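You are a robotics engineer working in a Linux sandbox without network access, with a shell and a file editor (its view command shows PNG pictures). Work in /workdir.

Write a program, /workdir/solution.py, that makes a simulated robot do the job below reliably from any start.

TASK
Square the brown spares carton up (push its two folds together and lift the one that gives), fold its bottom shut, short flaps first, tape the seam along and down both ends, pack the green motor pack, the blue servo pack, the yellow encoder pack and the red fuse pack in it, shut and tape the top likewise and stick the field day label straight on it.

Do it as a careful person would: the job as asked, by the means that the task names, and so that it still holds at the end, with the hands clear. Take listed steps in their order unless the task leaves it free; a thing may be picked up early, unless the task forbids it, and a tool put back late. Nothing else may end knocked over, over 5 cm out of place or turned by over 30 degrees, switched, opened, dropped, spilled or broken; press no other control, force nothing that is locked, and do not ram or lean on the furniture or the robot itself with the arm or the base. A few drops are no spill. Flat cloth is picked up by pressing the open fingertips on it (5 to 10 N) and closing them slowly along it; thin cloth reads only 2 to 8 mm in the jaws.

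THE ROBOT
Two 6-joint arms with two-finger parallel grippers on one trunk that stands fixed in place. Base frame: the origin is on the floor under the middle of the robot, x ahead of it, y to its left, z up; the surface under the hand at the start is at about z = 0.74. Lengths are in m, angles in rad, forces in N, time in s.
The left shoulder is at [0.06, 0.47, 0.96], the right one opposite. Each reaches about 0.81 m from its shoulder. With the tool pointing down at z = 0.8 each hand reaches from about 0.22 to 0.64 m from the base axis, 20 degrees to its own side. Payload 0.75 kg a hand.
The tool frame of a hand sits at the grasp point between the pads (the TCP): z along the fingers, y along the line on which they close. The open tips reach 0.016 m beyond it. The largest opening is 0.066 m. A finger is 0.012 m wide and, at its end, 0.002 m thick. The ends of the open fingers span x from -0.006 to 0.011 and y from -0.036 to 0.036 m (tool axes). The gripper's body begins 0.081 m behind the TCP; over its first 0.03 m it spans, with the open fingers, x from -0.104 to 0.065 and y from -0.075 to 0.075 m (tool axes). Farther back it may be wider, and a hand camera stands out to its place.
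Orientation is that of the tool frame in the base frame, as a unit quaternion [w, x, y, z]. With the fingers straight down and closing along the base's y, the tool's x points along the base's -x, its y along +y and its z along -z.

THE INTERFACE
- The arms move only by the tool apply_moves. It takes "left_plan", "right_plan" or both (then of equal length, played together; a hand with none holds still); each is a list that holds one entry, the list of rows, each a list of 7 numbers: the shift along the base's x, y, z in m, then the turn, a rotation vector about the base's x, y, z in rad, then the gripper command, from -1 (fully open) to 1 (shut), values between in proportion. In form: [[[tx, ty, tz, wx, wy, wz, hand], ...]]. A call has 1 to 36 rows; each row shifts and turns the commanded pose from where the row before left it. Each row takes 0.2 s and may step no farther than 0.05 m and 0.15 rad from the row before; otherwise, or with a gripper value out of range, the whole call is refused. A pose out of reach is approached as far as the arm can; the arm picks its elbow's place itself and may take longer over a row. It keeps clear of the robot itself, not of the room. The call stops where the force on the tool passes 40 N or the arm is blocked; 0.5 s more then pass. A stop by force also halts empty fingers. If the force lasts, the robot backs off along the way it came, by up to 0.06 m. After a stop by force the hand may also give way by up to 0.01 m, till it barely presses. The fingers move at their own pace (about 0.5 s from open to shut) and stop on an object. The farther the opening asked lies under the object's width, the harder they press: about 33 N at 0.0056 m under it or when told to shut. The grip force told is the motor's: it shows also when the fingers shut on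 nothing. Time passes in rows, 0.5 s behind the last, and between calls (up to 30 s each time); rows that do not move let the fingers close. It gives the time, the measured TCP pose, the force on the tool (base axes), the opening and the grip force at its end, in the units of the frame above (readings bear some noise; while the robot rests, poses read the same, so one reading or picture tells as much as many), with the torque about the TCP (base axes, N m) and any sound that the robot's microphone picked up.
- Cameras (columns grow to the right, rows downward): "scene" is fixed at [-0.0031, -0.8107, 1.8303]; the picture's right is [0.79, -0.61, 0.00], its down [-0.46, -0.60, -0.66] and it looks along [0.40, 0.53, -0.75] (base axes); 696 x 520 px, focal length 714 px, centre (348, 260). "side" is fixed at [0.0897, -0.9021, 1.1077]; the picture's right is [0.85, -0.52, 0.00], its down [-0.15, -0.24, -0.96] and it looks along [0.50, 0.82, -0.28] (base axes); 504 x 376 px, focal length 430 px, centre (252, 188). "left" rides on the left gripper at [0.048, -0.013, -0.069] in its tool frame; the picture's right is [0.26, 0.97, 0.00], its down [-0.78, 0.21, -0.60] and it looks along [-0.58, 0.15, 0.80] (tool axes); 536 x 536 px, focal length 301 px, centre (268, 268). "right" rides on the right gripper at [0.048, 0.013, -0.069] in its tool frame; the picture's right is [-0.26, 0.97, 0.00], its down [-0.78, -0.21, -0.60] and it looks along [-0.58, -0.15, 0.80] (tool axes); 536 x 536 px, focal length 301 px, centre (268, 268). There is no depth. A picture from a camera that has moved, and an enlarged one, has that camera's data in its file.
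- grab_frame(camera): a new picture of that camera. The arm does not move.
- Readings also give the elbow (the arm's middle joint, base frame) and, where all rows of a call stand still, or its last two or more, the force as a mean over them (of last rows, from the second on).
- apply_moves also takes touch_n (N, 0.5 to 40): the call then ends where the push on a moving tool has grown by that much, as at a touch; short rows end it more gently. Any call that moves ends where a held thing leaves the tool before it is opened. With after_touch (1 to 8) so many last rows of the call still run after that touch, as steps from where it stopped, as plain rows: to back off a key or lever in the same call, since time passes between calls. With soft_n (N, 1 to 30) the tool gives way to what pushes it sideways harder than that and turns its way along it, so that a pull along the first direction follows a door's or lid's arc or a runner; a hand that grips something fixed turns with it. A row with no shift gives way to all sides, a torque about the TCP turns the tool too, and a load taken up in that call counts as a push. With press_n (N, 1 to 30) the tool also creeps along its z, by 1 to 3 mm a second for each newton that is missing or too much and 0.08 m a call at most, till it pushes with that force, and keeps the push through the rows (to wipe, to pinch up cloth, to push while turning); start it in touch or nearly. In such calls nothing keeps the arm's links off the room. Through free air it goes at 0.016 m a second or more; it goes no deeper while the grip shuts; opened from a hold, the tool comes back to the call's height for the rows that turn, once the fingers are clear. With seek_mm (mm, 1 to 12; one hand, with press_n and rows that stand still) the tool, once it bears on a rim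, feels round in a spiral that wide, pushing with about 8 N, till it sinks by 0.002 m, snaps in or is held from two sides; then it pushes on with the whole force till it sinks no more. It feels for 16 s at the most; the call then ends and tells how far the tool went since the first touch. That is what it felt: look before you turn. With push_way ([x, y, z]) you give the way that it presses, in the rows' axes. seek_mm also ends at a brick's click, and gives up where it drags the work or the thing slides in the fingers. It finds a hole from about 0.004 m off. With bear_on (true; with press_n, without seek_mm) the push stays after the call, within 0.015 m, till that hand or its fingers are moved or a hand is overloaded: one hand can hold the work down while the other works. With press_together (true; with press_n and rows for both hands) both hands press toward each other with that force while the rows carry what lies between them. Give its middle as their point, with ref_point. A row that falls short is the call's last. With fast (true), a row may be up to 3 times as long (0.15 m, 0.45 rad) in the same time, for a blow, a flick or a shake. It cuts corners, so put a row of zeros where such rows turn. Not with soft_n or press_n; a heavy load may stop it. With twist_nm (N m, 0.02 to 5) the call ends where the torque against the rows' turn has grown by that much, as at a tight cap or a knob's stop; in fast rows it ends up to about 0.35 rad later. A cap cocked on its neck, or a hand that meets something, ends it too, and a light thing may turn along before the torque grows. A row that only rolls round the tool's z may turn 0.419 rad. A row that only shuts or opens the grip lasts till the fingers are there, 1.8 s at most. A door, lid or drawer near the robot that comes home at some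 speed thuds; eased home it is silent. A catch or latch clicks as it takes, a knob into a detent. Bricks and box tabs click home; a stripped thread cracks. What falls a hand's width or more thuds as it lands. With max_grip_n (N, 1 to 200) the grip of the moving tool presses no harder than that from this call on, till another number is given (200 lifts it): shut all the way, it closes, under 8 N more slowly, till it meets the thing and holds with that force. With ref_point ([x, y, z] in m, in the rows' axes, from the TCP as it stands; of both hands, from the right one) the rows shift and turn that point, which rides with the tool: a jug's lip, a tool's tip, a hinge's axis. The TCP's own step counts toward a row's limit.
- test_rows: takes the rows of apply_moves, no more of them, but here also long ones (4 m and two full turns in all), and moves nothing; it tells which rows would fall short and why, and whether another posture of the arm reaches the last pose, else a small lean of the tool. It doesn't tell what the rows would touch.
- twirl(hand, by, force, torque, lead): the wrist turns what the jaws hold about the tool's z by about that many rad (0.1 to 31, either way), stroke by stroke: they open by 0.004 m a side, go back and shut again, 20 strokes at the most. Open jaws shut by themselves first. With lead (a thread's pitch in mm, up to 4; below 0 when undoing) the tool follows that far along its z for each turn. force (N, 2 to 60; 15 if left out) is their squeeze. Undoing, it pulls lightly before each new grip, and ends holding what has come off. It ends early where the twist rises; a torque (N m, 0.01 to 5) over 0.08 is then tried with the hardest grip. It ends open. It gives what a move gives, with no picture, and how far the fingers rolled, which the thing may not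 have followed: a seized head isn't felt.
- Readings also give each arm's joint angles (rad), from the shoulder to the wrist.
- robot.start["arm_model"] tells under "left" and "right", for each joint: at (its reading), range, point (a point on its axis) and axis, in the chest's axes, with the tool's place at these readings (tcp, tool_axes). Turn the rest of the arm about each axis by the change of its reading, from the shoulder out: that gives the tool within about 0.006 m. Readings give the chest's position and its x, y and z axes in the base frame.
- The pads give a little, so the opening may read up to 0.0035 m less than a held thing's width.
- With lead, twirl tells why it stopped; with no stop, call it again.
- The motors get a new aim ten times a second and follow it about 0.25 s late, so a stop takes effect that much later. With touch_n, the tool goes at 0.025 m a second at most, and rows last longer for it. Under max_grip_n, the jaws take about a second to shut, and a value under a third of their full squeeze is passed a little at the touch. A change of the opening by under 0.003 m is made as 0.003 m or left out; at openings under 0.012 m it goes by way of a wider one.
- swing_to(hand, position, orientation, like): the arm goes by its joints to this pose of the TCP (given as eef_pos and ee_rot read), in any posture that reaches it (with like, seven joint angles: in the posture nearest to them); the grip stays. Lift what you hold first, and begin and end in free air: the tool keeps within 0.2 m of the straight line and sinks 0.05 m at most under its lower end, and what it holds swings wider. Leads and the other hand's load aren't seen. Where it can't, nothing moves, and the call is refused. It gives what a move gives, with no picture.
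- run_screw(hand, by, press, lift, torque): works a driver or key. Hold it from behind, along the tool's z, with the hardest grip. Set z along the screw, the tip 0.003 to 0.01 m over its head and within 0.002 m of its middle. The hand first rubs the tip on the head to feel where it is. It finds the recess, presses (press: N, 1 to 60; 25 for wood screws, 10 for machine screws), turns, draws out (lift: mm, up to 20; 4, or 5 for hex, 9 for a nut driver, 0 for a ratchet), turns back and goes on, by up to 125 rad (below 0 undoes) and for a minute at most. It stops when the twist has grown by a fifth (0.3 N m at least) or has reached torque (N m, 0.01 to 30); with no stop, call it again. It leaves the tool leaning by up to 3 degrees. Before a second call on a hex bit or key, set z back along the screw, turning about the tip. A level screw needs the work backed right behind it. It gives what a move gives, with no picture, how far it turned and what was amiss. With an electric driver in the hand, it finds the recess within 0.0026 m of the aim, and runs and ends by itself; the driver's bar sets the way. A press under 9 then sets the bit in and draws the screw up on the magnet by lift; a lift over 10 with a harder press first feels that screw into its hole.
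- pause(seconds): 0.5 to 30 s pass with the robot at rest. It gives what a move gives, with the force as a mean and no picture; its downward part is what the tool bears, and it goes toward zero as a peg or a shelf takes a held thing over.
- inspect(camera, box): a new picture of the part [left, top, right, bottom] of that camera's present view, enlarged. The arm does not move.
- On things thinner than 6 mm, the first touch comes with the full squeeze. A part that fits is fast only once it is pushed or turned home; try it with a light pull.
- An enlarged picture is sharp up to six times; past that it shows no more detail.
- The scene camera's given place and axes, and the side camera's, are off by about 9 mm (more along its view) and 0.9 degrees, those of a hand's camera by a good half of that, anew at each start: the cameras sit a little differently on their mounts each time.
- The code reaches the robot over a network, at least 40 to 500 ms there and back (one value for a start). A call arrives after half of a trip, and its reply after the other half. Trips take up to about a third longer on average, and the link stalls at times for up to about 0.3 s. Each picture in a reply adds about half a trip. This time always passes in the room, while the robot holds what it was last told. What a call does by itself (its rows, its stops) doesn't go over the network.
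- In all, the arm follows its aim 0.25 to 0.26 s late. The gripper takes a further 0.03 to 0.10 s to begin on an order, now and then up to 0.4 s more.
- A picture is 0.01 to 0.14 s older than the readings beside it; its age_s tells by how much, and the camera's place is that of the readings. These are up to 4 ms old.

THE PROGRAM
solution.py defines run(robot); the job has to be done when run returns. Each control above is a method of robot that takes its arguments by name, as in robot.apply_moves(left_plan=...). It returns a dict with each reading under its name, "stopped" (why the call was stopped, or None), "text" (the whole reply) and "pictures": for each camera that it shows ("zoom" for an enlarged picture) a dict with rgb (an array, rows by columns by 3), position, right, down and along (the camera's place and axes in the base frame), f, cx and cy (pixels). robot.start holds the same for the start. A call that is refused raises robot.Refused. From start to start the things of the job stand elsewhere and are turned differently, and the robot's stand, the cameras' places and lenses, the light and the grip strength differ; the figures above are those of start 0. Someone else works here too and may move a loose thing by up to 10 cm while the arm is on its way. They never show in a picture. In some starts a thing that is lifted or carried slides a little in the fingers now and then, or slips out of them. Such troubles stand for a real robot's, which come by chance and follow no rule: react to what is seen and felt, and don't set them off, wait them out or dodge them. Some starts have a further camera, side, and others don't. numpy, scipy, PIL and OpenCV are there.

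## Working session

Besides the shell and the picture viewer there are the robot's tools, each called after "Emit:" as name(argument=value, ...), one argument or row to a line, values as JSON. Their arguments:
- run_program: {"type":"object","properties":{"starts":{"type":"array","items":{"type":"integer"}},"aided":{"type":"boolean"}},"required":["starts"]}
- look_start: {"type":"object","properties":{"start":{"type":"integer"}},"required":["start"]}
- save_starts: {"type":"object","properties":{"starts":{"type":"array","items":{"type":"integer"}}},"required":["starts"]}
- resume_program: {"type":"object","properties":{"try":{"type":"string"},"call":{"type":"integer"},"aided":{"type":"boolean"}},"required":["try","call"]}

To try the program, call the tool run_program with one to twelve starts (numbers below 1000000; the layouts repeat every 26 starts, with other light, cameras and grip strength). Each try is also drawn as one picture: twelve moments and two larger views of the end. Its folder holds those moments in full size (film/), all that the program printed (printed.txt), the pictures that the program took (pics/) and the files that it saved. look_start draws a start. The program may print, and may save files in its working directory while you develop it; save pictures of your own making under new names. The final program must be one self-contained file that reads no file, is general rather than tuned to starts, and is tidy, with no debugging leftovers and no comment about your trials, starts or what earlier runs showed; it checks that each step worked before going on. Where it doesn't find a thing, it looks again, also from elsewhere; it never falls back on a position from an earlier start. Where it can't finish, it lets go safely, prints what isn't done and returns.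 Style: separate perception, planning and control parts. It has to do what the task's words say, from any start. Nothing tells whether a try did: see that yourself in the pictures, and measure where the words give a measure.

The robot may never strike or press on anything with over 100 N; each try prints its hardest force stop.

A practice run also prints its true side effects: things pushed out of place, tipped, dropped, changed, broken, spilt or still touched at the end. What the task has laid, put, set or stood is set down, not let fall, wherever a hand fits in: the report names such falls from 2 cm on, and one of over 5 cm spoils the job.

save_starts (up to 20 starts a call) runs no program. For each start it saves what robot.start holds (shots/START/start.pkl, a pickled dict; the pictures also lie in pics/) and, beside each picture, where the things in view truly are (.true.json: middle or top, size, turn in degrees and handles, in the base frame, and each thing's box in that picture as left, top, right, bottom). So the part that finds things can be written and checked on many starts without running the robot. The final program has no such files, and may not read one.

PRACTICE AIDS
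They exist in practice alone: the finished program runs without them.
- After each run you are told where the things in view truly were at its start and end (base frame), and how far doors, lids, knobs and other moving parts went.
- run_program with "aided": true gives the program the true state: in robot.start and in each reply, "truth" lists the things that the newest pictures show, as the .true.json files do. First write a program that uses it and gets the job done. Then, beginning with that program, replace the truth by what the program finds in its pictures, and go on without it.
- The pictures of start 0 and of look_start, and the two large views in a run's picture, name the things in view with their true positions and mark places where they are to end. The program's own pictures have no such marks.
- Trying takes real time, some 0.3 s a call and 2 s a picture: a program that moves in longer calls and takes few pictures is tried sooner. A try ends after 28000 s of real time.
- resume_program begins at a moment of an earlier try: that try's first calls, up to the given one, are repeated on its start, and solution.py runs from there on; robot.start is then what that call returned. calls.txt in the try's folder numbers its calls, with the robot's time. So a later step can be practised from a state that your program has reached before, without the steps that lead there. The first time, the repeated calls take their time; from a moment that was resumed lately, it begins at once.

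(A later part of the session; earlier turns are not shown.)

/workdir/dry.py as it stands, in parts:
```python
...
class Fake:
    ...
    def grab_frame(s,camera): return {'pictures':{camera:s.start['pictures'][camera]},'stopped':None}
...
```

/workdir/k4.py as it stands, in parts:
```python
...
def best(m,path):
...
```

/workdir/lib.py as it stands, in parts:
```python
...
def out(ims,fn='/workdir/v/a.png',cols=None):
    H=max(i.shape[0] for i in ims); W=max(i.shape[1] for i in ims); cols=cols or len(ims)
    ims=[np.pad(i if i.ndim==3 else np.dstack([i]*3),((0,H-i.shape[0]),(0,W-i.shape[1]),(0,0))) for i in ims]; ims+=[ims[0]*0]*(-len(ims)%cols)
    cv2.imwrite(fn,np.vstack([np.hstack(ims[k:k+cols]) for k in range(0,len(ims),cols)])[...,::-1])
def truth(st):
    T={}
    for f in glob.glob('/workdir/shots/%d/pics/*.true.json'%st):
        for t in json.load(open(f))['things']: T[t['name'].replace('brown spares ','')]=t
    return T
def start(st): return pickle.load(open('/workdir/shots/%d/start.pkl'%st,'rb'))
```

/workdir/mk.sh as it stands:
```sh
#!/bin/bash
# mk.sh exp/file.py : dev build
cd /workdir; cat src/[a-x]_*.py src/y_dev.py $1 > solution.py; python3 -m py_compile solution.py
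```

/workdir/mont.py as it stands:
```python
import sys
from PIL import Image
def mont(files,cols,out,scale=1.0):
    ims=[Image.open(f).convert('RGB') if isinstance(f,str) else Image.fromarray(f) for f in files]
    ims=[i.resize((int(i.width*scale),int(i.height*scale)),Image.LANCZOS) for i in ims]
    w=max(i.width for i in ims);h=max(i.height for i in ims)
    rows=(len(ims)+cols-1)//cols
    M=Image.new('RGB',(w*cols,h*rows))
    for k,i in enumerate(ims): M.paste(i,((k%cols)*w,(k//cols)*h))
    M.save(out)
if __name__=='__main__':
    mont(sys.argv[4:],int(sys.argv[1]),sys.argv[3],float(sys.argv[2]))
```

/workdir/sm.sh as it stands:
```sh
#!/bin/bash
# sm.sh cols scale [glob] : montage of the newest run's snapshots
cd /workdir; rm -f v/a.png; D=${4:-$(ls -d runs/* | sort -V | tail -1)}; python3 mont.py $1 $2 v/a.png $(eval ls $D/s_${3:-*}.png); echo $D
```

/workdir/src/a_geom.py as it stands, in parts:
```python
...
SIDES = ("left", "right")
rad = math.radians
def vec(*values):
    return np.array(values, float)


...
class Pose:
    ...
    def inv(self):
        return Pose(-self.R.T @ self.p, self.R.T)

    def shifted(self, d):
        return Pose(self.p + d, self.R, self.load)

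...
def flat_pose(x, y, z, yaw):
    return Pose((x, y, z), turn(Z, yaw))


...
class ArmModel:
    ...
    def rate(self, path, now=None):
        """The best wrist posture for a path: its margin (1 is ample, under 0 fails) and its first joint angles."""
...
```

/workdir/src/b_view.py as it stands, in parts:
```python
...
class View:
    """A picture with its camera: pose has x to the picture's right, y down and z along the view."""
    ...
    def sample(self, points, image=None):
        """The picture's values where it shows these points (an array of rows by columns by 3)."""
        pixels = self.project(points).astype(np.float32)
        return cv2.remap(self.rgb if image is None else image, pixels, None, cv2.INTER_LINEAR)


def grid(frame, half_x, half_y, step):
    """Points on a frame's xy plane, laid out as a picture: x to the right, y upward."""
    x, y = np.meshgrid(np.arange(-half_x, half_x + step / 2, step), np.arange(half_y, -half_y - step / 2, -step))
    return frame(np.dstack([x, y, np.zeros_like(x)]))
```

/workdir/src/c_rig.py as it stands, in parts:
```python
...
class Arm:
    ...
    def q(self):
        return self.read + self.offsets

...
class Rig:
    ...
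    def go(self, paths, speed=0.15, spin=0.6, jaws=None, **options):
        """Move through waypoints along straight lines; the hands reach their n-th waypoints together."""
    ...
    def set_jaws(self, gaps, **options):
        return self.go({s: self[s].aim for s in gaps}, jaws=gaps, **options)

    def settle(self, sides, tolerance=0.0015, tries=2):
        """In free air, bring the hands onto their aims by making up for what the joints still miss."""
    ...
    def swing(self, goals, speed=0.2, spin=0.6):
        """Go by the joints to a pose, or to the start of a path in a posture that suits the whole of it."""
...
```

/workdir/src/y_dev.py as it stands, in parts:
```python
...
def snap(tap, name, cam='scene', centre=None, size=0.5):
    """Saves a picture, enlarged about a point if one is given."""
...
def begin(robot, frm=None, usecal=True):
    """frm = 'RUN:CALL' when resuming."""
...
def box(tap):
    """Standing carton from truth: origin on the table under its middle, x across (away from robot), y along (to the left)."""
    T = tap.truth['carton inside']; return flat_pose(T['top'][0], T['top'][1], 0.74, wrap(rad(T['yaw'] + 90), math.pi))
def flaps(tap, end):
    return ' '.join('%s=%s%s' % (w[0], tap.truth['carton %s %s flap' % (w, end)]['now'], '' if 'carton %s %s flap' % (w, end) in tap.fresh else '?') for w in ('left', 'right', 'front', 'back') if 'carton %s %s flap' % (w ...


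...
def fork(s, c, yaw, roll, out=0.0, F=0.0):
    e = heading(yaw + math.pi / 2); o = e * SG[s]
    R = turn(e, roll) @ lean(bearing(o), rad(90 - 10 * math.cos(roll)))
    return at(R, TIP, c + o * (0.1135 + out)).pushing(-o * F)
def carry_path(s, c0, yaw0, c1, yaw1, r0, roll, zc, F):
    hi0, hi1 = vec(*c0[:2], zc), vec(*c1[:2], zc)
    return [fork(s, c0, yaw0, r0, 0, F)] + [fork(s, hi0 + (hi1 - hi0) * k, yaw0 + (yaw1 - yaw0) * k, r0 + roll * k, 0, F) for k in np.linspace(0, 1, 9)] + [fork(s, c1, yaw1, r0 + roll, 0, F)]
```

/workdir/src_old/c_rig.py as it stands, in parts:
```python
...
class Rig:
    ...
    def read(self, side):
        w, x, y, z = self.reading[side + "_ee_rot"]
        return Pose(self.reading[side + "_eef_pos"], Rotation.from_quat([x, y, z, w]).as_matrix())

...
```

View /workdir/runs/049_start25/film.png

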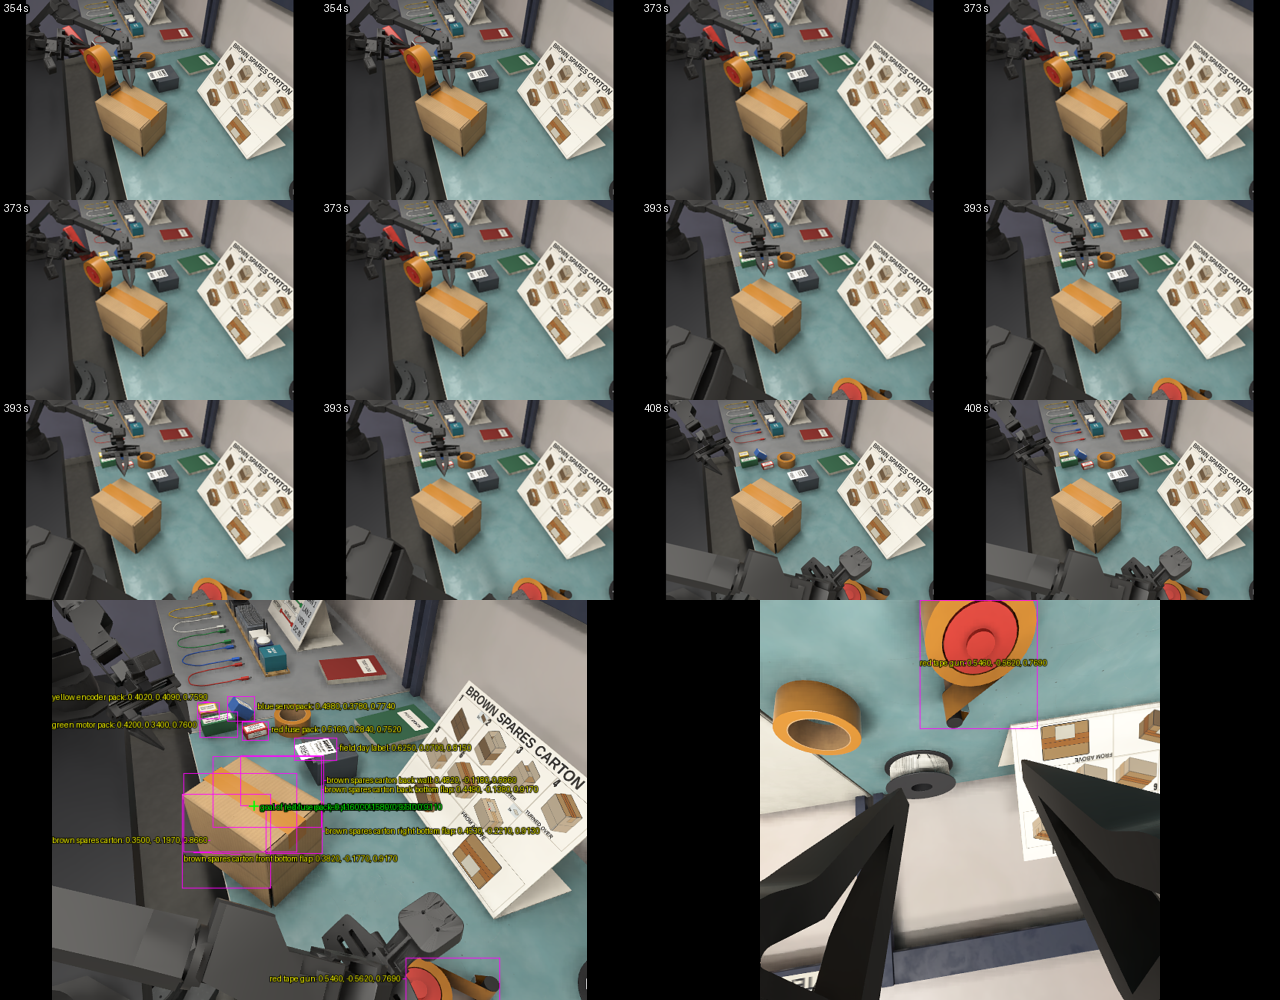

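View /workdir/runs/049_start25/s_002_far.png

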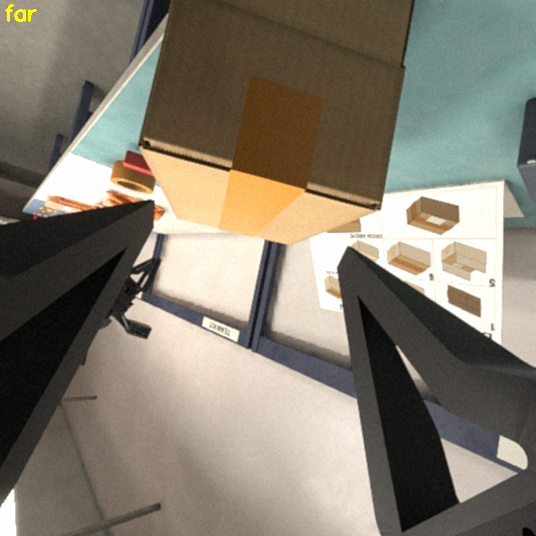

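```bash
cd /workdir; python3 - <<'E'
exec(open('lib.py').read())
s=start(25); import pprint
print([k for k in s.keys()])
v=View(s['pictures']['scene']); 
E
cat ba4.py; cat src_old/* | grep -n "def " | head -50
```

```text
['stopped', 'text', 'time_s', 'left_eef_pos', 'left_ee_rot', 'left_ft_force', 'left_moment', 'left_finger_gap', 'left_finger_force', 'left_joint angles', 'left_elbow', 'right_eef_pos', 'right_ee_rot', 'right_ft_force', 'right_moment', 'right_finger_gap', 'right_finger_force', 'right_joint angles', 'right_elbow', 'chest position', 'chest axes', 'pictures', 'arm_model']
import pickle,sys,glob,json
exec(open('src/a_geom.py').read())
np.set_printoptions(precision=2,suppress=True,linewidth=170)
name=sys.argv[1]; shift=float(sys.argv[2]) if len(sys.argv)>2 else 0
views,P,pts,tr,cnt=pickle.load(open('/tmp/ba2_%s.pkl'%name,'rb')); first=pickle.load(open('runs/%s/first.pkl'%name,'rb'))
M={s:ArmModel(first['arm_model'][s],np.array(first['chest position'])) for s in SIDES}
mount={}
for s in SIDES:
    L=[M[s].chain(np.delete(v['q'],2))[0].inv()*Pose(*v['P']) for v in views if v['side']==s]
    mount[s]=Pose(np.mean([l.p for l in L],0),Rotation.from_matrix([l.R for l in L]).mean().as_matrix()); print(s,mount[s].p*1000,mount[s].R.round(4).tolist())
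N=36
sig=np.r_[np.tile(np.r_[np.radians([1.5,.7,.7,3,1.5,3]),.004,.004,.008,np.radians([.5]*3)],2),np.tile(np.r_[[.01]*3,np.radians([1]*3)],2)]
def cams(x):
    out=[];J=np.zeros((len(views),6,N))
    for i,v in enumerate(views):
        s=v['side']
        if s in SIDES:
            k=12*SIDES.index(s); T,p,a=M[s].chain(np.delete(v['q'],2)+x[k:k+6]); B=T*mount[s]
            J[i,:3,k:k+6]=np.cross(a,B.p-p).T; J[i,3:,k:k+6]=a.T; k+=6
        else: k=24+6*(s=='side'); B=Pose(*v['P'])
        out.append(B*Pose(x[k:k+3],from_rotvec(x[k+3:k+6]))); J[i,:3,k:k+3]=B.R; J[i,3:,k+3:k+6]=B.R
    return out,J
vi=np.array([v for t in tr for v,_ in t]); pi=np.array([i for i,t in enumerate(tr) for _ in t]); f=np.array([v['cam']['f'] for v in views])[vi]
ob=np.array([views[v]['n'][k][:2] for t in tr for v,k in t])+shift/f[:,None]
x=np.zeros(N)
for it,scale in enumerate([30,20,10,5,3,2,1,1,.7,.7,.7,.7,.7,.7]):
    C,JC=cams(x); R=np.array([p.R for p in C])[vi]; d=pts[pi]-np.array([p.p for p in C])[vi]; y=np.einsum('nji,nj->ni',R,d); r=(y[:,:2]/y[:,2:]-ob)*f[:,None]
    w=1/(1+(r**2).sum(1)/scale**2); J=np.zeros((len(r),2,3)); J[:,0,0]=J[:,1,1]=1/y[:,2]; J[:,:,2]=-y[:,:2]/y[:,2:]**2; J*=f[:,None,None]
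    Jp=J@R.transpose(0,2,1); Jc=np.concatenate([-Jp,np.cross(Jp,d[:,None,:])],2)@JC[vi]
    U=np.einsum('n,nij,nik->jk',w,Jc,Jc,optimize=True)+np.diag(1/sig**2); gu=np.einsum('n,nij,ni->j',w,Jc,r)+x/sig**2
    W=np.zeros((len(pts),N,3));np.add.at(W,pi,np.einsum('n,nij,nik->njk',w,Jc,Jp)); Q=np.zeros((len(pts),3,3));np.add.at(Q,pi,np.einsum('n,nij,nik->njk',w,Jp,Jp)); gq=np.zeros((len(pts),3));np.add.at(gq,pi,np.einsum('n,nij,ni->nj',w,Jp,r))
    Qi=np.linalg.inv(Q+np.eye(3)*100); WQ=W@Qi; S=U-np.einsum('pij,pkj->ik',WQ,W,optimize=True); dx=-np.linalg.solve(S,gu-np.einsum('pij,pj->i',WQ,gq)); x+=dx
    pts=pts-np.einsum('pij,pj->pi',Qi,gq+np.einsum('pij,i->pj',W,dx))
print('median px',np.median(np.linalg.norm(r,axis=1))); sd=np.sqrt(np.diag(np.linalg.inv(S)))
for k in (0,12): print('off',np.degrees(x[k:k+6]),'+-',np.degrees(sd[k:k+6]),'mount',x[k+6:k+9]*1000,np.degrees(x[k+9:k+12]))
for k in (24,30): print('fixed',x[k:k+3]*1000,np.degrees(x[k+3:k+6]))
T={}
for fn in glob.glob('shots/%s/pics/*.true.json'%name.split('start')[1]):
    for t in json.load(open(fn))['things']: T[t['name']]=t
for k,t in T.items():
    if 'centre' in t and 'size' in t and 'flap' not in k:
        B=flat_pose(*t['centre'],rad(t.get('yaw',0))); l=B.inv()(pts); m=(np.abs(l[:,:2])<np.array(t['size'][:2])/2-0.004).all(1)
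        if m.sum()>3: print(k,m.sum(),'z top',t['centre'][2]+t['size'][2]/2,'found mm',np.percentile(pts[m,2],[25,50,75])*1000)
print(np.histogram(pts[:,2],np.arange(0.73,0.77,0.002))[0])
pickle.dump(dict(x=x,mount={s:(m.p,m.R) for s,m in mount.items()},pts=pts,cams=[(c.p,c.R) for c in C]),open('/tmp/cal_%s.pkl'%name.split('start')[1],'wb'))
17:def vec(*values):
21:def unit(v):
26:def norm(v):
30:def turn(axis, angle):
34:def from_rotvec(w):
38:def to_rotvec(R):
42:def wrap(angle, period=2 * math.pi):
46:def heading(angle):
50:def bearing(v):
54:def axes_zy(z, y):
61:def axes_zx(z, x):
69:    def __init__(self, p=(0, 0, 0), R=None):
73:    def __mul__(self, other):
76:    def __call__(self, points):
79:    def inv(self):
82:    def shifted(self, d):
85:    def turned(self, R, about=None):
89:    def toward(self, other, s):
93:    def gap(self, other):
97:    def yaw(self):
101:def flat_pose(x, y, z, yaw):
111:    def __init__(self, model, chest):
128:    def chain(self, q):
138:    def solve(self, pose):
157:    def room(self, q):
161:    def follow(self, poses, q):
172:    def leaning(self, pose, q, force, point=None):
198:    def __init__(self, robot):
206:    def read(self, side):
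210:    def joints(self, side):
213:    def force(self, side):
216:    def gap(self, side):
219:    def note(self, reply):
224:    def play(self, tracks, **options):
248:    def sample(self, paths, speed, spin):
262:    def go(self, paths, speed=0.15, spin=0.7, **options):
265:    def leaning(self, side, pose, force, point=None):
268:    def set_jaws(self, gaps, **options):
273:    def settle(self, goals, tolerance=0.002, tries=3):
285:    def posture(self, side, pose):
293:    def swing(self, goals, speed=0.25, spin=0.65):
314:    def __init__(self, robot):
318:    def _take(self, r):
323:    def __getattr__(self, name):
325:        def call(**k):
345:def show(rig, tag='', sides=SIDES):
353:def cstate(tap, tag=''):
364:def snap(tap, name, cam='scene', centre=None, size=0.5):
381:def begin(robot, frm=None):
408:def at(R,tip,p): return Pose(np.array(p)-R@np.array(tip,float),R)
```

```bash
cd /workdir; cat > lay.py <<'E'
exec(open('lib.py').read())
import sys
ims=[]
for st in range(int(sys.argv[1]),int(sys.argv[2])):
    s=start(st); T=truth(st); v=View(s['pictures']['scene']); step=0.0035
    F=flat_pose(0.55,-0.15,0.74,rad(-90)); im=v.sample(grid(F,0.7,0.37,step)).copy()
    im=(255*(im/255.)**0.8).astype(np.uint8)
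    def px(p): l=F.inv()(p); return (int((l[0]+0.7)/step),int((0.37-l[1])/step))
    for k,t in T.items():
        if 'size' in t and 'centre' in t and 'carton' not in k:
            B=flat_pose(*t['centre'],rad(t.get('yaw',0))); a,b=np.array(t['size'][:2])/2
            cv2.polylines(im,[np.array([px(B((i*a,j*b,0))) for i,j in ((1,1),(1,-1),(-1,-1),(-1,1))])],True,(255,255,0),1)
    for sg in (1,-1): cv2.circle(im,px(vec(.06,.47*sg,.74)),int(.595/step),(255,0,255),1)
    for y in np.arange(-0.6,0.5,0.2):
        for x in (0.3,0.4,0.5,0.6): cv2.circle(im,px(vec(x,y,.74)),1,(255,0,0),-1)
    cv2.putText(im,str(st),(3,15),0,0.5,(255,255,0),2); ims.append(im)
out(ims,cols=4)
E
python3 lay.py 0 26
```

```text
(no output)
```

View /workdir/v/a.png

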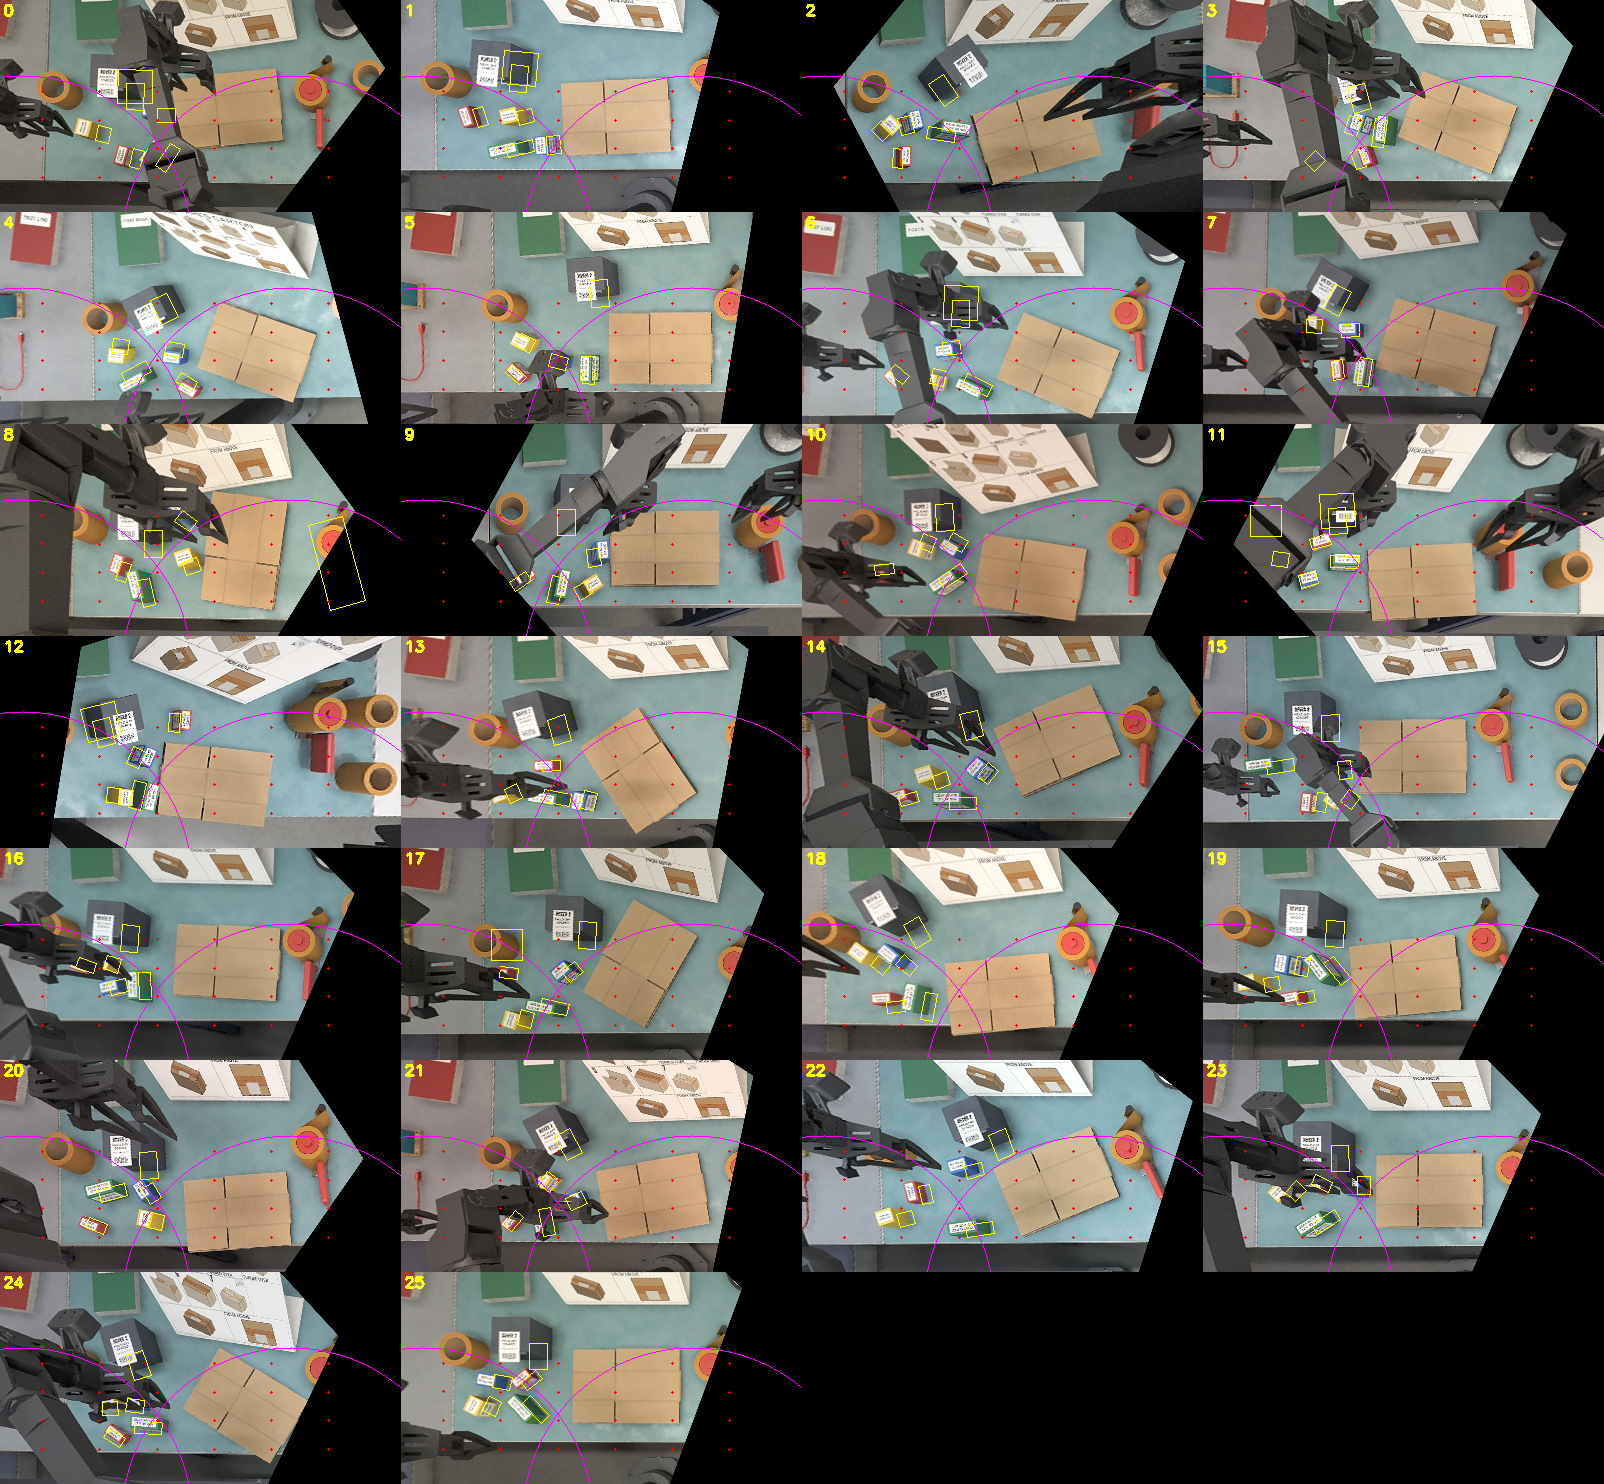

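```bash
cd /workdir; for r in 029 030 031 032 033 034 035; do echo "## $r"; grep -v '^[-0-9a-z]* |' runs/${r}_start25/printed.txt | cut -c1-110 | head -14; done
```

```text
## 029
144 [{'name': 'red tape gun', 'centre': [0.544, -0.566, 0.769], 'size': [0.307, 0.125, 0.058], 'yaw': 10.0, 't
## 030
    q [-0.26  0.68  1.6  -0.01  0.86 -0.43] m [0.04, 0.13, -0.03] 0.1 {'centre': [0.544, -0.566, 0.769], 'yaw'
    q [-0.26  0.69  1.6  -0.01  0.86 -0.43] m [0.22, 0.01, 0.01] 32.9 {'centre': [0.544, -0.566, 0.769], 'yaw'
    q [-0.26  0.54  1.56 -0.    1.06 -0.44] m [-0.16, 0.21, 0.05] 32.8 {'centre': [0.543, -0.564, 0.843], 'yaw
    q [-0.26  0.54  1.56 -0.    1.06 -0.44] m [-0.19, 0.24, 0.0] 32.5 {'centre': [0.544, -0.565, 0.845], 'yaw'
[array([-0.5204,  0.2656,  1.9571,  1.7346,  1.3617,  0.7261]), array([-0.5204,  0.2656,  1.9571, -1.407 , -1.
    q [-0.52  0.28  1.96  1.72  1.36  0.74] m [-0.02, 0.21, 0.04] 33.4 {'centre': [0.548, -0.524, 0.995], 'yaw
## 031
shut gun c [4. 1. 1.] pitch 0.0 pry -0.1 gap 0.0218 m [0.03, 0.15, 0.05] f [-4.3  0.8  5. ]  151
up gun c [ 7. -1. -7.] pitch -11.3 pry 0.2 gap 0.0218 m [-0.15, 0.22, 0.0] f [ 1.7 -1.2 -6.9]  154
[-0.337   0.1979  1.7005  0.2324  0.9185 -0.6236] [-0.4735  0.1255  1.8919  1.3625  1.0799  1.0615]
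1 gun c [ 7. -2. -7.] pitch -11.8 pry 0.1 gap 0.0218 m [-0.12, 0.27, -0.01] f [ 5.7 -2.6 -4.4]  156
2 gun c [ 8. -4. -6.] pitch -11.7 pry 0.2 gap 0.0218 m [-0.03, 0.31, 0.0] f [ 4.9 -1.8 -5.5]  158
3 gun c [ 9. -7. -6.] pitch -12.0 pry -0.5 gap 0.0218 m [0.09, 0.3, 0.09] f [ 4.4 -1.3 -5.6]  160
4 gun c [11. -7. -5.] pitch -11.8 pry -0.7 gap 0.0218 m [0.05, 0.19, -0.04] f [ 2.5 -1.2 -5.6]  162
5 gun c [12. -5. -4.] pitch -12.3 pry 0.1 gap 0.0218 m [0.05, 0.19, 0.02] f [ 5.3 -1.3 -4.8]  164
6 gun c [13. -6. -3.] pitch -11.6 pry -0.4 gap 0.0218 m [-0.03, 0.11, -0.04] f [ 5.1 -2.5 -4.7]  166
## 032
above s -2 h 24 lat -2 al 79.9  gun c [ 3.  0. -8.] pitch -3.6 pry -0.9 gap 0.0218 m [0.19, 0.06, 0.07] f [-1.
press s 2 h -5 lat 3 al 80.3  gun c [ 3.  1. -7.] pitch -3.7 pry -0.7 gap 0.0218 m [0.03, 0.24, 0.03] f [0.7 0
40 s 40 h -4 lat 5 al 80.0  gun c [ 4.  0. -7.] pitch -3.5 pry -0.6 gap 0.0218 m [0.12, 0.07, 0.15] f [ 4.1 -1
100 s 100 h -5 lat 4 al 79.9  gun c [ 3.  0. -8.] pitch -3.8 pry -1.1 gap 0.0218 m [0.1, 0.05, 0.11] f [ 4.1 -
lift s 97 h 24 lat -3 al 79.4  gun c [ 3. -0. -8.] pitch -3.9 pry -1.0 gap 0.0218 m [0.07, 0.08, -0.08] f [ 1.
air s 137 h 34 lat -3 al 79.7  gun c [ 3.  0. -7.] pitch -3.7 pry -0.9 gap 0.0218 m [0.15, 0.11, 0.09] f [ 4.2
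## 033
[array([ 1.0413,  0.5661,  1.1324,  0.7914,  0.7098, -1.0089]), array([ 0.3917,  0.4901,  1.043 ,  0.5566,  1.
    l=62.8 r=72.5 f=-1.5 b=1.1 [0.416, -0.152, 0.911] -93.0 87.6 133
    l=62.9 r=70.2 f=6.8 b=5.2 [0.412, -0.168, 0.911] -109.0 90.3 136
    l=63.1 r=70.1 f=6.2 b=5.0 [0.413, -0.183, 0.911] -115.0 90.3 138
    l=62.9 r=70.1 f=5.9 b=4.8 [0.412, -0.188, 0.911] -116.0 90.4 141
    l=62.9 r=70.1 f=5.4 b=3.6 [0.414, -0.192, 0.911] -118.0 90.7 143
    l=62.9 r=70.1 f=6.3 b=5.0 [0.411, -0.191, 0.911] -118.0 90.3 146
    l=62.5 r=69.7 f=0.9 b=0.7 [0.397, -0.171, 0.911] -123.0 89.0 149
    l=62.6 r=69.7 f=6.6 b=0.7 [0.399, -0.172, 0.911] -123.0 90.3 153
    l=62.7 r=69.7 f=0.4 b=2.3 [0.398, -0.172, 0.911] -123.0 90.3 155
## 034
    l=62.8 r=72.5 f=-1.5 b=1.1 [0.416, -0.152, 0.911] -93.0 87.6 131
    l=137.6 r=120.1 f=4.0 b=1.0 [0.415, -0.152, 0.911] -93.0 87.8 133
    l=83.0 r=72.2 f=1.4 b=1.0 [0.416, -0.151, 0.911] -93.0 88.1 137
    l=136.6 r=141.7 f=-0.7 b=1.0 [0.409, -0.15, 0.911] -93.0 89.0 139
    l=83.3 r=83.1 f=-0.7 b=0.8 [0.412, -0.147, 0.911] -93.0 89.6 143
    l=136.3 r=141.6 f=-0.7 b=0.8 [0.41, -0.146, 0.911] -92.0 89.3 145
    l=83.4 r=85.2 f=-0.7 b=0.8 [0.409, -0.146, 0.911] -92.0 89.1 149
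    l=83.2 r=85.2 f=-0.7 b=0.8 [0.409, -0.146, 0.911] -92.0 89.1 151
## 035
[array([ 1.0553,  0.5221,  1.1884,  0.7814,  0.6748, -0.9899]), array([ 0.4127,  0.4881,  1.045 ,  0.5596,  1.
    l=83.2 r=85.2 f=-0.7 b=0.8 [0.409, -0.146, 0.911] -92.0 89.1 155
    l=83.5 r=85.1 f=14.3 b=13.1 [0.405, -0.155, 0.911] -102.0 91.3 158
    l=85.6 r=85.7 f=37.7 b=36.3 [0.402, -0.152, 0.911] -104.0 90.0 160
    l=89.1 r=88.9 f=79.4 b=70.9 [0.399, -0.151, 0.911] -103.0 89.2 163
    l=90.0 r=90.0 f=90.3 b=90.3 [0.399, -0.15, 0.911] -103.0 88.6 165
    l=90.1 r=90.2 f=90.3 b=90.3 [0.399, -0.15, 0.911] -103.0 88.6 168
    l=90.6 r=90.6 f=51.1 b=90.4 [0.399, -0.15, 0.911] -103.0 88.6 171
    l=90.6 r=90.6 f=90.3 b=90.4 [0.398, -0.15, 0.911] -103.0 88.6 175
    l=90.5 r=90.6 f=90.3 b=90.4 [0.399, -0.15, 0.911] -103.0 88.6 177
```

```bash
cd /workdir; cat > exp/e33.py <<'E'
def run(robot):
    tap,rig=begin(robot,'049:268'); B=box(tap); dry=robot.start.get('dry')
    def st(tag):
        tap.grab_frame(camera='scene'); T=tap.truth['carton inside']; print(tag,flaps(tap,'top'),T['top'],T['yaw'],T.get('tilt'),rig['left'].q.round(2),rig['right'].q.round(2),tap.n)
    c0=B((0,0,0.095)); c1=vec(0.43,-0.19,0.74+0.179-0.095); best=None
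    for y1 in (10,20,30):
      for roll in (180,-180):
        opts={s:max((round(rig[s].model.rate([fork(s,c0+Z*0.15,B.yaw,rad(r0),0.03)]+carry_path(s,c0,B.yaw,c1,rad(y1),rad(r0),rad(roll),0.89,7)+[fork(s,c1+Z*0.15,rad(y1),rad(r0+roll),0.03)])[0],1),r0) for r0 in (-20,0,20,160,180,200)) for s in SIDES}
        print(y1,roll,opts); m=min(o[0] for o in opts.values())
        if best is None or m>best[0]: best=m,y1,roll,{s:rad(o[1]) for s,o in opts.items()}
    m,y1,roll,r0=best; y1=rad(y1); roll=rad(roll)
    P={s:[fork(s,c0+Z*0.17,B.yaw,r0[s],0.04),fork(s,c0,B.yaw,r0[s],0.025)]+carry_path(s,c0,B.yaw,c1-Z*0.002,y1,r0[s],roll,0.89,7) for s in SIDES}
    rig.set_jaws({s:0.045 for s in SIDES}); rig.go({s:rig[s].aim.shifted(Z*max(0,1.05-rig[s].aim.p[2])) for s in SIDES})
    rig.swing(P); st('over')
    rig.go({s:P[s][1] for s in SIDES}); rig.settle(SIDES)
    rig.go({s:[fork(s,c0,B.yaw,r0[s],0.003),P[s][2]] for s in SIDES},speed=0.05); snap(tap,'clamp','scene',c0,0.8)
    rig.go({s:P[s][3:8] for s in SIDES},speed=0.06,spin=0.4); st('half'); snap(tap,'half','scene',c0,0.8)
    rig.go({s:P[s][8:-1] for s in SIDES},speed=0.06,spin=0.4); st('turned'); snap(tap,'turned','scene',c0,0.8)
    rig.go({s:P[s][-1] for s in SIDES},speed=0.04); st('down')
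    rig.go({s:[fork(s,c1,y1,r0[s]+roll,0.025),fork(s,c1+Z*0.17,y1,r0[s]+roll,0.04)] for s in SIDES},speed=0.1); st('off'); snap(tap,'off','scene',c0,0.8)
    for k,t in tap.truth.items():
        if k.startswith('carton'): print(k,{a:b for a,b in t.items() if a in('centre','pivot','now','axis','top','yaw','tilt')})
E
./mk.sh exp/e33.py; python3 dry.py 049:268 v | cut -c1-200 | head -20
```

```text
10 180 {'left': (1.0, 200), 'right': (0.6, -20)}
10 -180 {'left': (1.2, 160), 'right': (0.4, 180)}
20 180 {'left': (1.0, 200), 'right': (0.6, -20)}
20 -180 {'left': (1.3, 160), 'right': (0.5, 160)}
30 180 {'left': (1.3, -20), 'right': (0.3, -20)}
30 -180 {'left': (1.3, 160), 'right': (0.4, 160)}
over l=-0.0? r=-0.0? f=0.3? b=0.4? [0.416, -0.158, 0.911] -59.0 None [ 1.05  0.3   2.07 -0.04 -0.69 -2.77] [-0.01  0.74  1.16  1.21  1.96 -2.4 ] 272
half l=-0.0? r=-0.0? f=0.3? b=0.4? [0.416, -0.158, 0.911] -59.0 None [ 1.    0.74  1.78 -0.16 -0.98 -1.14] [ 0.03  0.91  1.4   1.24  1.88 -1.16] 279
turned l=-0.0? r=-0.0? f=0.3? b=0.4? [0.416, -0.158, 0.911] -59.0 None [ 0.82  0.79  1.52 -0.97 -0.83  0.99] [-0.07  0.69  1.82  1.32  1.6   0.25] 282
down l=-0.0? r=-0.0? f=0.3? b=0.4? [0.416, -0.158, 0.911] -59.0 None [ 0.82  0.96  1.46 -0.88 -0.89  0.87] [-0.07  0.9   1.74  1.32  1.57  0.13] 285
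off l=-0.0? r=-0.0? f=0.3? b=0.4? [0.416, -0.158, 0.911] -59.0 None [ 0.75  0.47  1.68 -1.15 -0.78  1.2 ] [-0.2   0.47  1.75  1.28  1.73  0.5 ] 287
carton inside {'top': [0.416, -0.158, 0.911], 'yaw': -59.0}
carton left bottom flap {'centre': [0.378, -0.094, 0.913], 'axis': [0.86, 0.51, 0.0], 'pivot': [0.359, -0.061, 0.913], 'now': 90.0}
carton front bottom flap {'centre': [0.382, -0.177, 0.917], 'axis': [-0.51, 0.86, 0.0], 'pivot': [0.35, -0.197, 0.917], 'now': 90.3}
carton left wall {'centre': [0.359, -0.061, 0.866], 'axis': [0.0, 0.0, 1.0], 'pivot': [0.424, -0.025, 0.866], 'now': 89.9}
carton back bottom flap {'centre': [0.449, -0.138, 0.917], 'axis': [0.51, -0.86, 0.0], 'pivot': [0.482, -0.118, 0.917], 'now': 90.3}
carton right bottom flap {'centre': [0.453, -0.221, 0.913], 'axis': [-0.86, -0.51, 0.0], 'pivot': [0.473, -0.254, 0.913], 'now': 90.0}
carton back wall {'centre': [0.482, -0.118, 0.866], 'axis': [0.0, 0.0, 1.0], 'pivot': [0.536, -0.214, 0.866], 'now': 90.1}
carton left top flap {'centre': [0.359, -0.061, 0.782], 'axis': [-0.86, -0.51, 0.0], 'pivot': [0.359, -0.061, 0.82], 'now': -0.0}
carton front top flap {'centre': [0.35, -0.197, 0.778], 'axis': [0.51, -0.86, 0.0], 'pivot': [0.35, -0.197, 0.816], 'now': 0.3}
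```

Emit:
resume_program(
  try="049_start25",
  call=268,
  aided=true,
)

```text
start 25: the program ran to its end; ended at 439 s after 20 calls; force stops 0; side effects: none; picture: runs/050_start25/film.png
truly, at the start (base frame, m): green motor pack middle [0.439, 0.077, 0.76], turned -136.0 degrees; brown spares carton inside top [0.475, -0.175, 0.818], turned -90.0 degrees; blue servo pack middle [0.533, 0.196, 0.757], turned -100.0 degrees; yellow encoder pack middle [0.448, 0.231, 0.759], turned -25.0 degrees; red fuse pack middle [0.541, 0.092, 0.752], turned -51.0 degrees; field day label middle [0.625, 0.07, 0.815], turned -90.0 degrees; brown spares carton left bottom flap middle [0.435, -0.14, 0.748], turned to 0.0 degrees (shut 90.0, open 0.0); brown spares carton front bottom flap middle [0.431, -0.175, 0.742], turned to 0.0 degrees (shut 90.0, open 0.0); brown spares carton left wall middle [0.52, -0.14, 0.748], turned to 2.0 degrees (shut 90.0, open 0.0); brown spares carton back bottom flap middle [0.431, -0.325, 0.751], turned to 0.0 degrees (shut 90.0, open 0.0); brown spares carton right bottom flap middle [0.435, -0.36, 0.744], turned to -0.0 degrees (shut 90.0, open 0.0); brown spares carton back wall middle [0.52, -0.325, 0.751], turned to 178.0 degrees (shut 90.0, open 0.0); brown spares carton left top flap middle [0.605, -0.14, 0.748], turned to 0.0 degrees (shut 90.0, open 0.0); brown spares carton front top flap middle [0.609, -0.175, 0.742], turned to 0.0 degrees (shut 90.0, open 0.0); brown spares carton right wall middle [0.52, -0.36, 0.744], turned to 2.0 degrees (shut 90.0, open 0.0)
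truly, at the end (base frame, m): brown spares carton middle [0.495, -0.18, 0.792], turned -81.0 degrees; green motor pack middle [0.42, 0.34, 0.76], turned -177.0 degrees; blue servo pack middle [0.498, 0.378, 0.774], turned -173.0 degrees; yellow encoder pack middle [0.402, 0.409, 0.759], turned 1.0 degrees; red fuse pack middle [0.516, 0.284, 0.752], turned 6.0 degrees; field day label middle [0.625, 0.07, 0.815], turned -90.0 degrees; brown spares carton right top flap middle [0.438, -0.303, 0.877], turned to -0.0 degrees (shut 90.0, open 0.0); brown spares carton left top flap middle [0.401, -0.082, 0.877], turned to -0.0 degrees (shut 90.0, open 0.0); brown spares carton right wall middle [0.437, -0.303, 0.792], turned to 89.9 degrees (shut 90.0, open 0.0); brown spares carton left wall middle [0.401, -0.082, 0.792], turned to 89.9 degrees (shut 90.0, open 0.0); brown spares carton front top flap middle [0.495, -0.18, 0.881], turned to 0.3 degrees (shut 90.0, open 0.0); brown spares carton back top flap middle [0.344, -0.205, 0.881], turned to 0.4 degrees (shut 90.0, open 0.0); brown spares carton right bottom flap middle [0.431, -0.265, 0.746], turned to 89.9 degrees (shut 90.0, open 0.0); brown spares carton left bottom flap middle [0.408, -0.12, 0.746], turned to 89.9 degrees (shut 90.0, open 0.0); brown spares carton back wall middle [0.344, -0.205, 0.792], turned to 90.1 degrees (shut 90.0, open 0.0); brown spares carton front bottom flap middle [0.458, -0.186, 0.742], turned to 90.3 degrees (shut 90.0, open 0.0)
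truly, parts that move: brown spares carton left bottom flap turns from 90 (shut) to 0 (open) degrees: 0 at the start, 0 to 90.7 on the way, 89.9 at the end; brown spares carton front bottom flap turns from 90 (shut) to 0 (open) degrees: 0 at the start, 0 to 90.3 on the way, 90.3 at the end; brown spares carton left wall turns from 90 (shut) to 0 (open) degrees: 2 at the start, 2 to 89.9 on the way, 89.9 at the end; brown spares carton back bottom flap turns from 90 (shut) to 0 (open) degrees: 0 at the start, 0 to 90.4 on the way, 90.2 at the end; brown spares carton right bottom flap turns from 90 (shut) to 0 (open) degrees: -0 at the start, -0 to 90.7 on the way, 89.9 at the end; brown spares carton back wall turns from 90 (shut) to 0 (open) degrees: 178 at the start, 90.1 to 178 on the way, 90.1 at the end; brown spares carton left top flap turns from 90 (shut) to 0 (open) degrees: 0 at the start, 0 to 0 on the way, -0 at the end; brown spares carton front top flap turns from 90 (shut) to 0 (open) degrees: 0 at the start, 0 to 0.3 on the way, 0.3 at the end
 'right': (0.4, 180)}
20 180 {'left': (1.0, 200), 'right': (0.6, -20)}
20 -180 {'left': (1.3, 160), 'right': (0.5, 160)}
30 180 {'left': (1.3, -20), 'right': (0.3, -20)}
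30 -180 {'left': (1.3, 160), 'right': (0.4, 160)}
over l=-0.0 r=-0.0 f=0.3? b=0.4? [0.416, -0.158, 0.911] -59.0 None [ 1.05  0.25  2.06 -0.05 -0.59 -2.74] [-0.02  0.75  1.14  1.23  1.98 -2.36] 272
half l=-0.0 r=-0.0 f=0.3 b=0.4? [0.415, -0.158, 0.911] -59.0 None [ 0.97  0.74  1.81 -0.22 -0.96 -1.1 ] [-0.02  0.9   1.43  1.25  1.86 -1.15] 279
turned l=-0.0 r=-0.0 f=0.3 b=0.4? [0.415, -0.158, 0.911] -59.0 None [ 0.8   0.77  1.56 -0.95 -0.83  0.99] [-0.11  0.68  1.81  1.3   1.59  0.29] 282
down l=-0.0 r=-0.0 f=0.3 b=0.4? [0.415, -0.158, 0.911] -59.0 None [ 0.8   0.94  1.5  -0.86 -0.92  0.87] [-0.11  0.83  1.75  1.3   1.56  0.21] 285
off l=-0.0 r=-0.0 f=0.3 b=0.4 [0.415, -0.158, 0.911] -59.0 None [ 0.75  0.48  1.7  -1.13 -0.79  1.2 ] [-0.19  0.47  1.73  1.26  1.73  0.54] 287
carton inside {'top': [0.415, -0.158, 0.911], 'yaw': -59.0}
carton left bottom flap {'centre': [0.408, -0.12, 0.746], 'axis': [-0.99, -0.16, 0.0], 'pivot': [0.401, -0.082, 0.746], 'now': 89.9}
carton front bottom flap {'centre': [0.458, -0.186, 0.742], 'axis': [-0.16, 0.99, 0.0], 'pivot': [0.495, -0.18, 0.742], 'now': 90.3}
carton left wall {'centre': [0.401, -0.082, 0.792], 'axis': [0.0, 0.0, -1.0], 'pivot': [0.328, -0.096, 0.792], 'now': 89.9}
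carton back bottom flap {'centre': [0.383, -0.2, 0.748], 'axis': [0.17, -0.99, 0.01], 'pivot': [0.345, -0.206, 0.748], 'now': 90.2}
carton right bottom flap {'centre': [0.431, -0.265, 0.746], 'axis': [0.99, 0.16, 0.0], 'pivot': [0.438, -0.303, 0.746], 'now': 89.9}
carton back wall {'centre': [0.344, -0.205, 0.792], 'axis': [0.0, 0.0, -1.0], 'pivot': [0.363, -0.313, 0.792], 'now': 90.1}
carton left top flap {'centre': [0.401, -0.082, 0.877], 'axis': [0.99, 0.16, 0.0], 'pivot': [0.401, -0.082, 0.839], 'now': -0.0}
carton front top flap {'centre': [0.495, -0.18, 0.881], 'axis': [0.16, -0.99, 0.0], 'pivot': [0.495, -0.18, 0.843], 'now': 0.3}
carton right wall {'centre': [0.437, -0.303, 0.792], 'axis': [0.0, 0.0, -1.0], 'pivot': [0.511, -0.289, 0.792], 'now': 89.9}
carton back top flap {'centre': [0.344, -0.205, 0.881], 'axis': [-0.16, 0.99, 0.0], 'pivot': [0.344, -0.205, 0.843], 'now': 0.4}
carton right top flap {'centre': [0.438, -0.303, 0.877], 'axis': [-0.99, -0.16, 0.0], 'pivot': [0.438, -0.303, 0.839], 'now': -0.0}
carton {'centre': [0.495, -0.18, 0.792], 'yaw': -81.0, 'tilt': 90}
```

```bash
cd /workdir; ./sm.sh 2 0.8
```

```text
runs/050_start25
```

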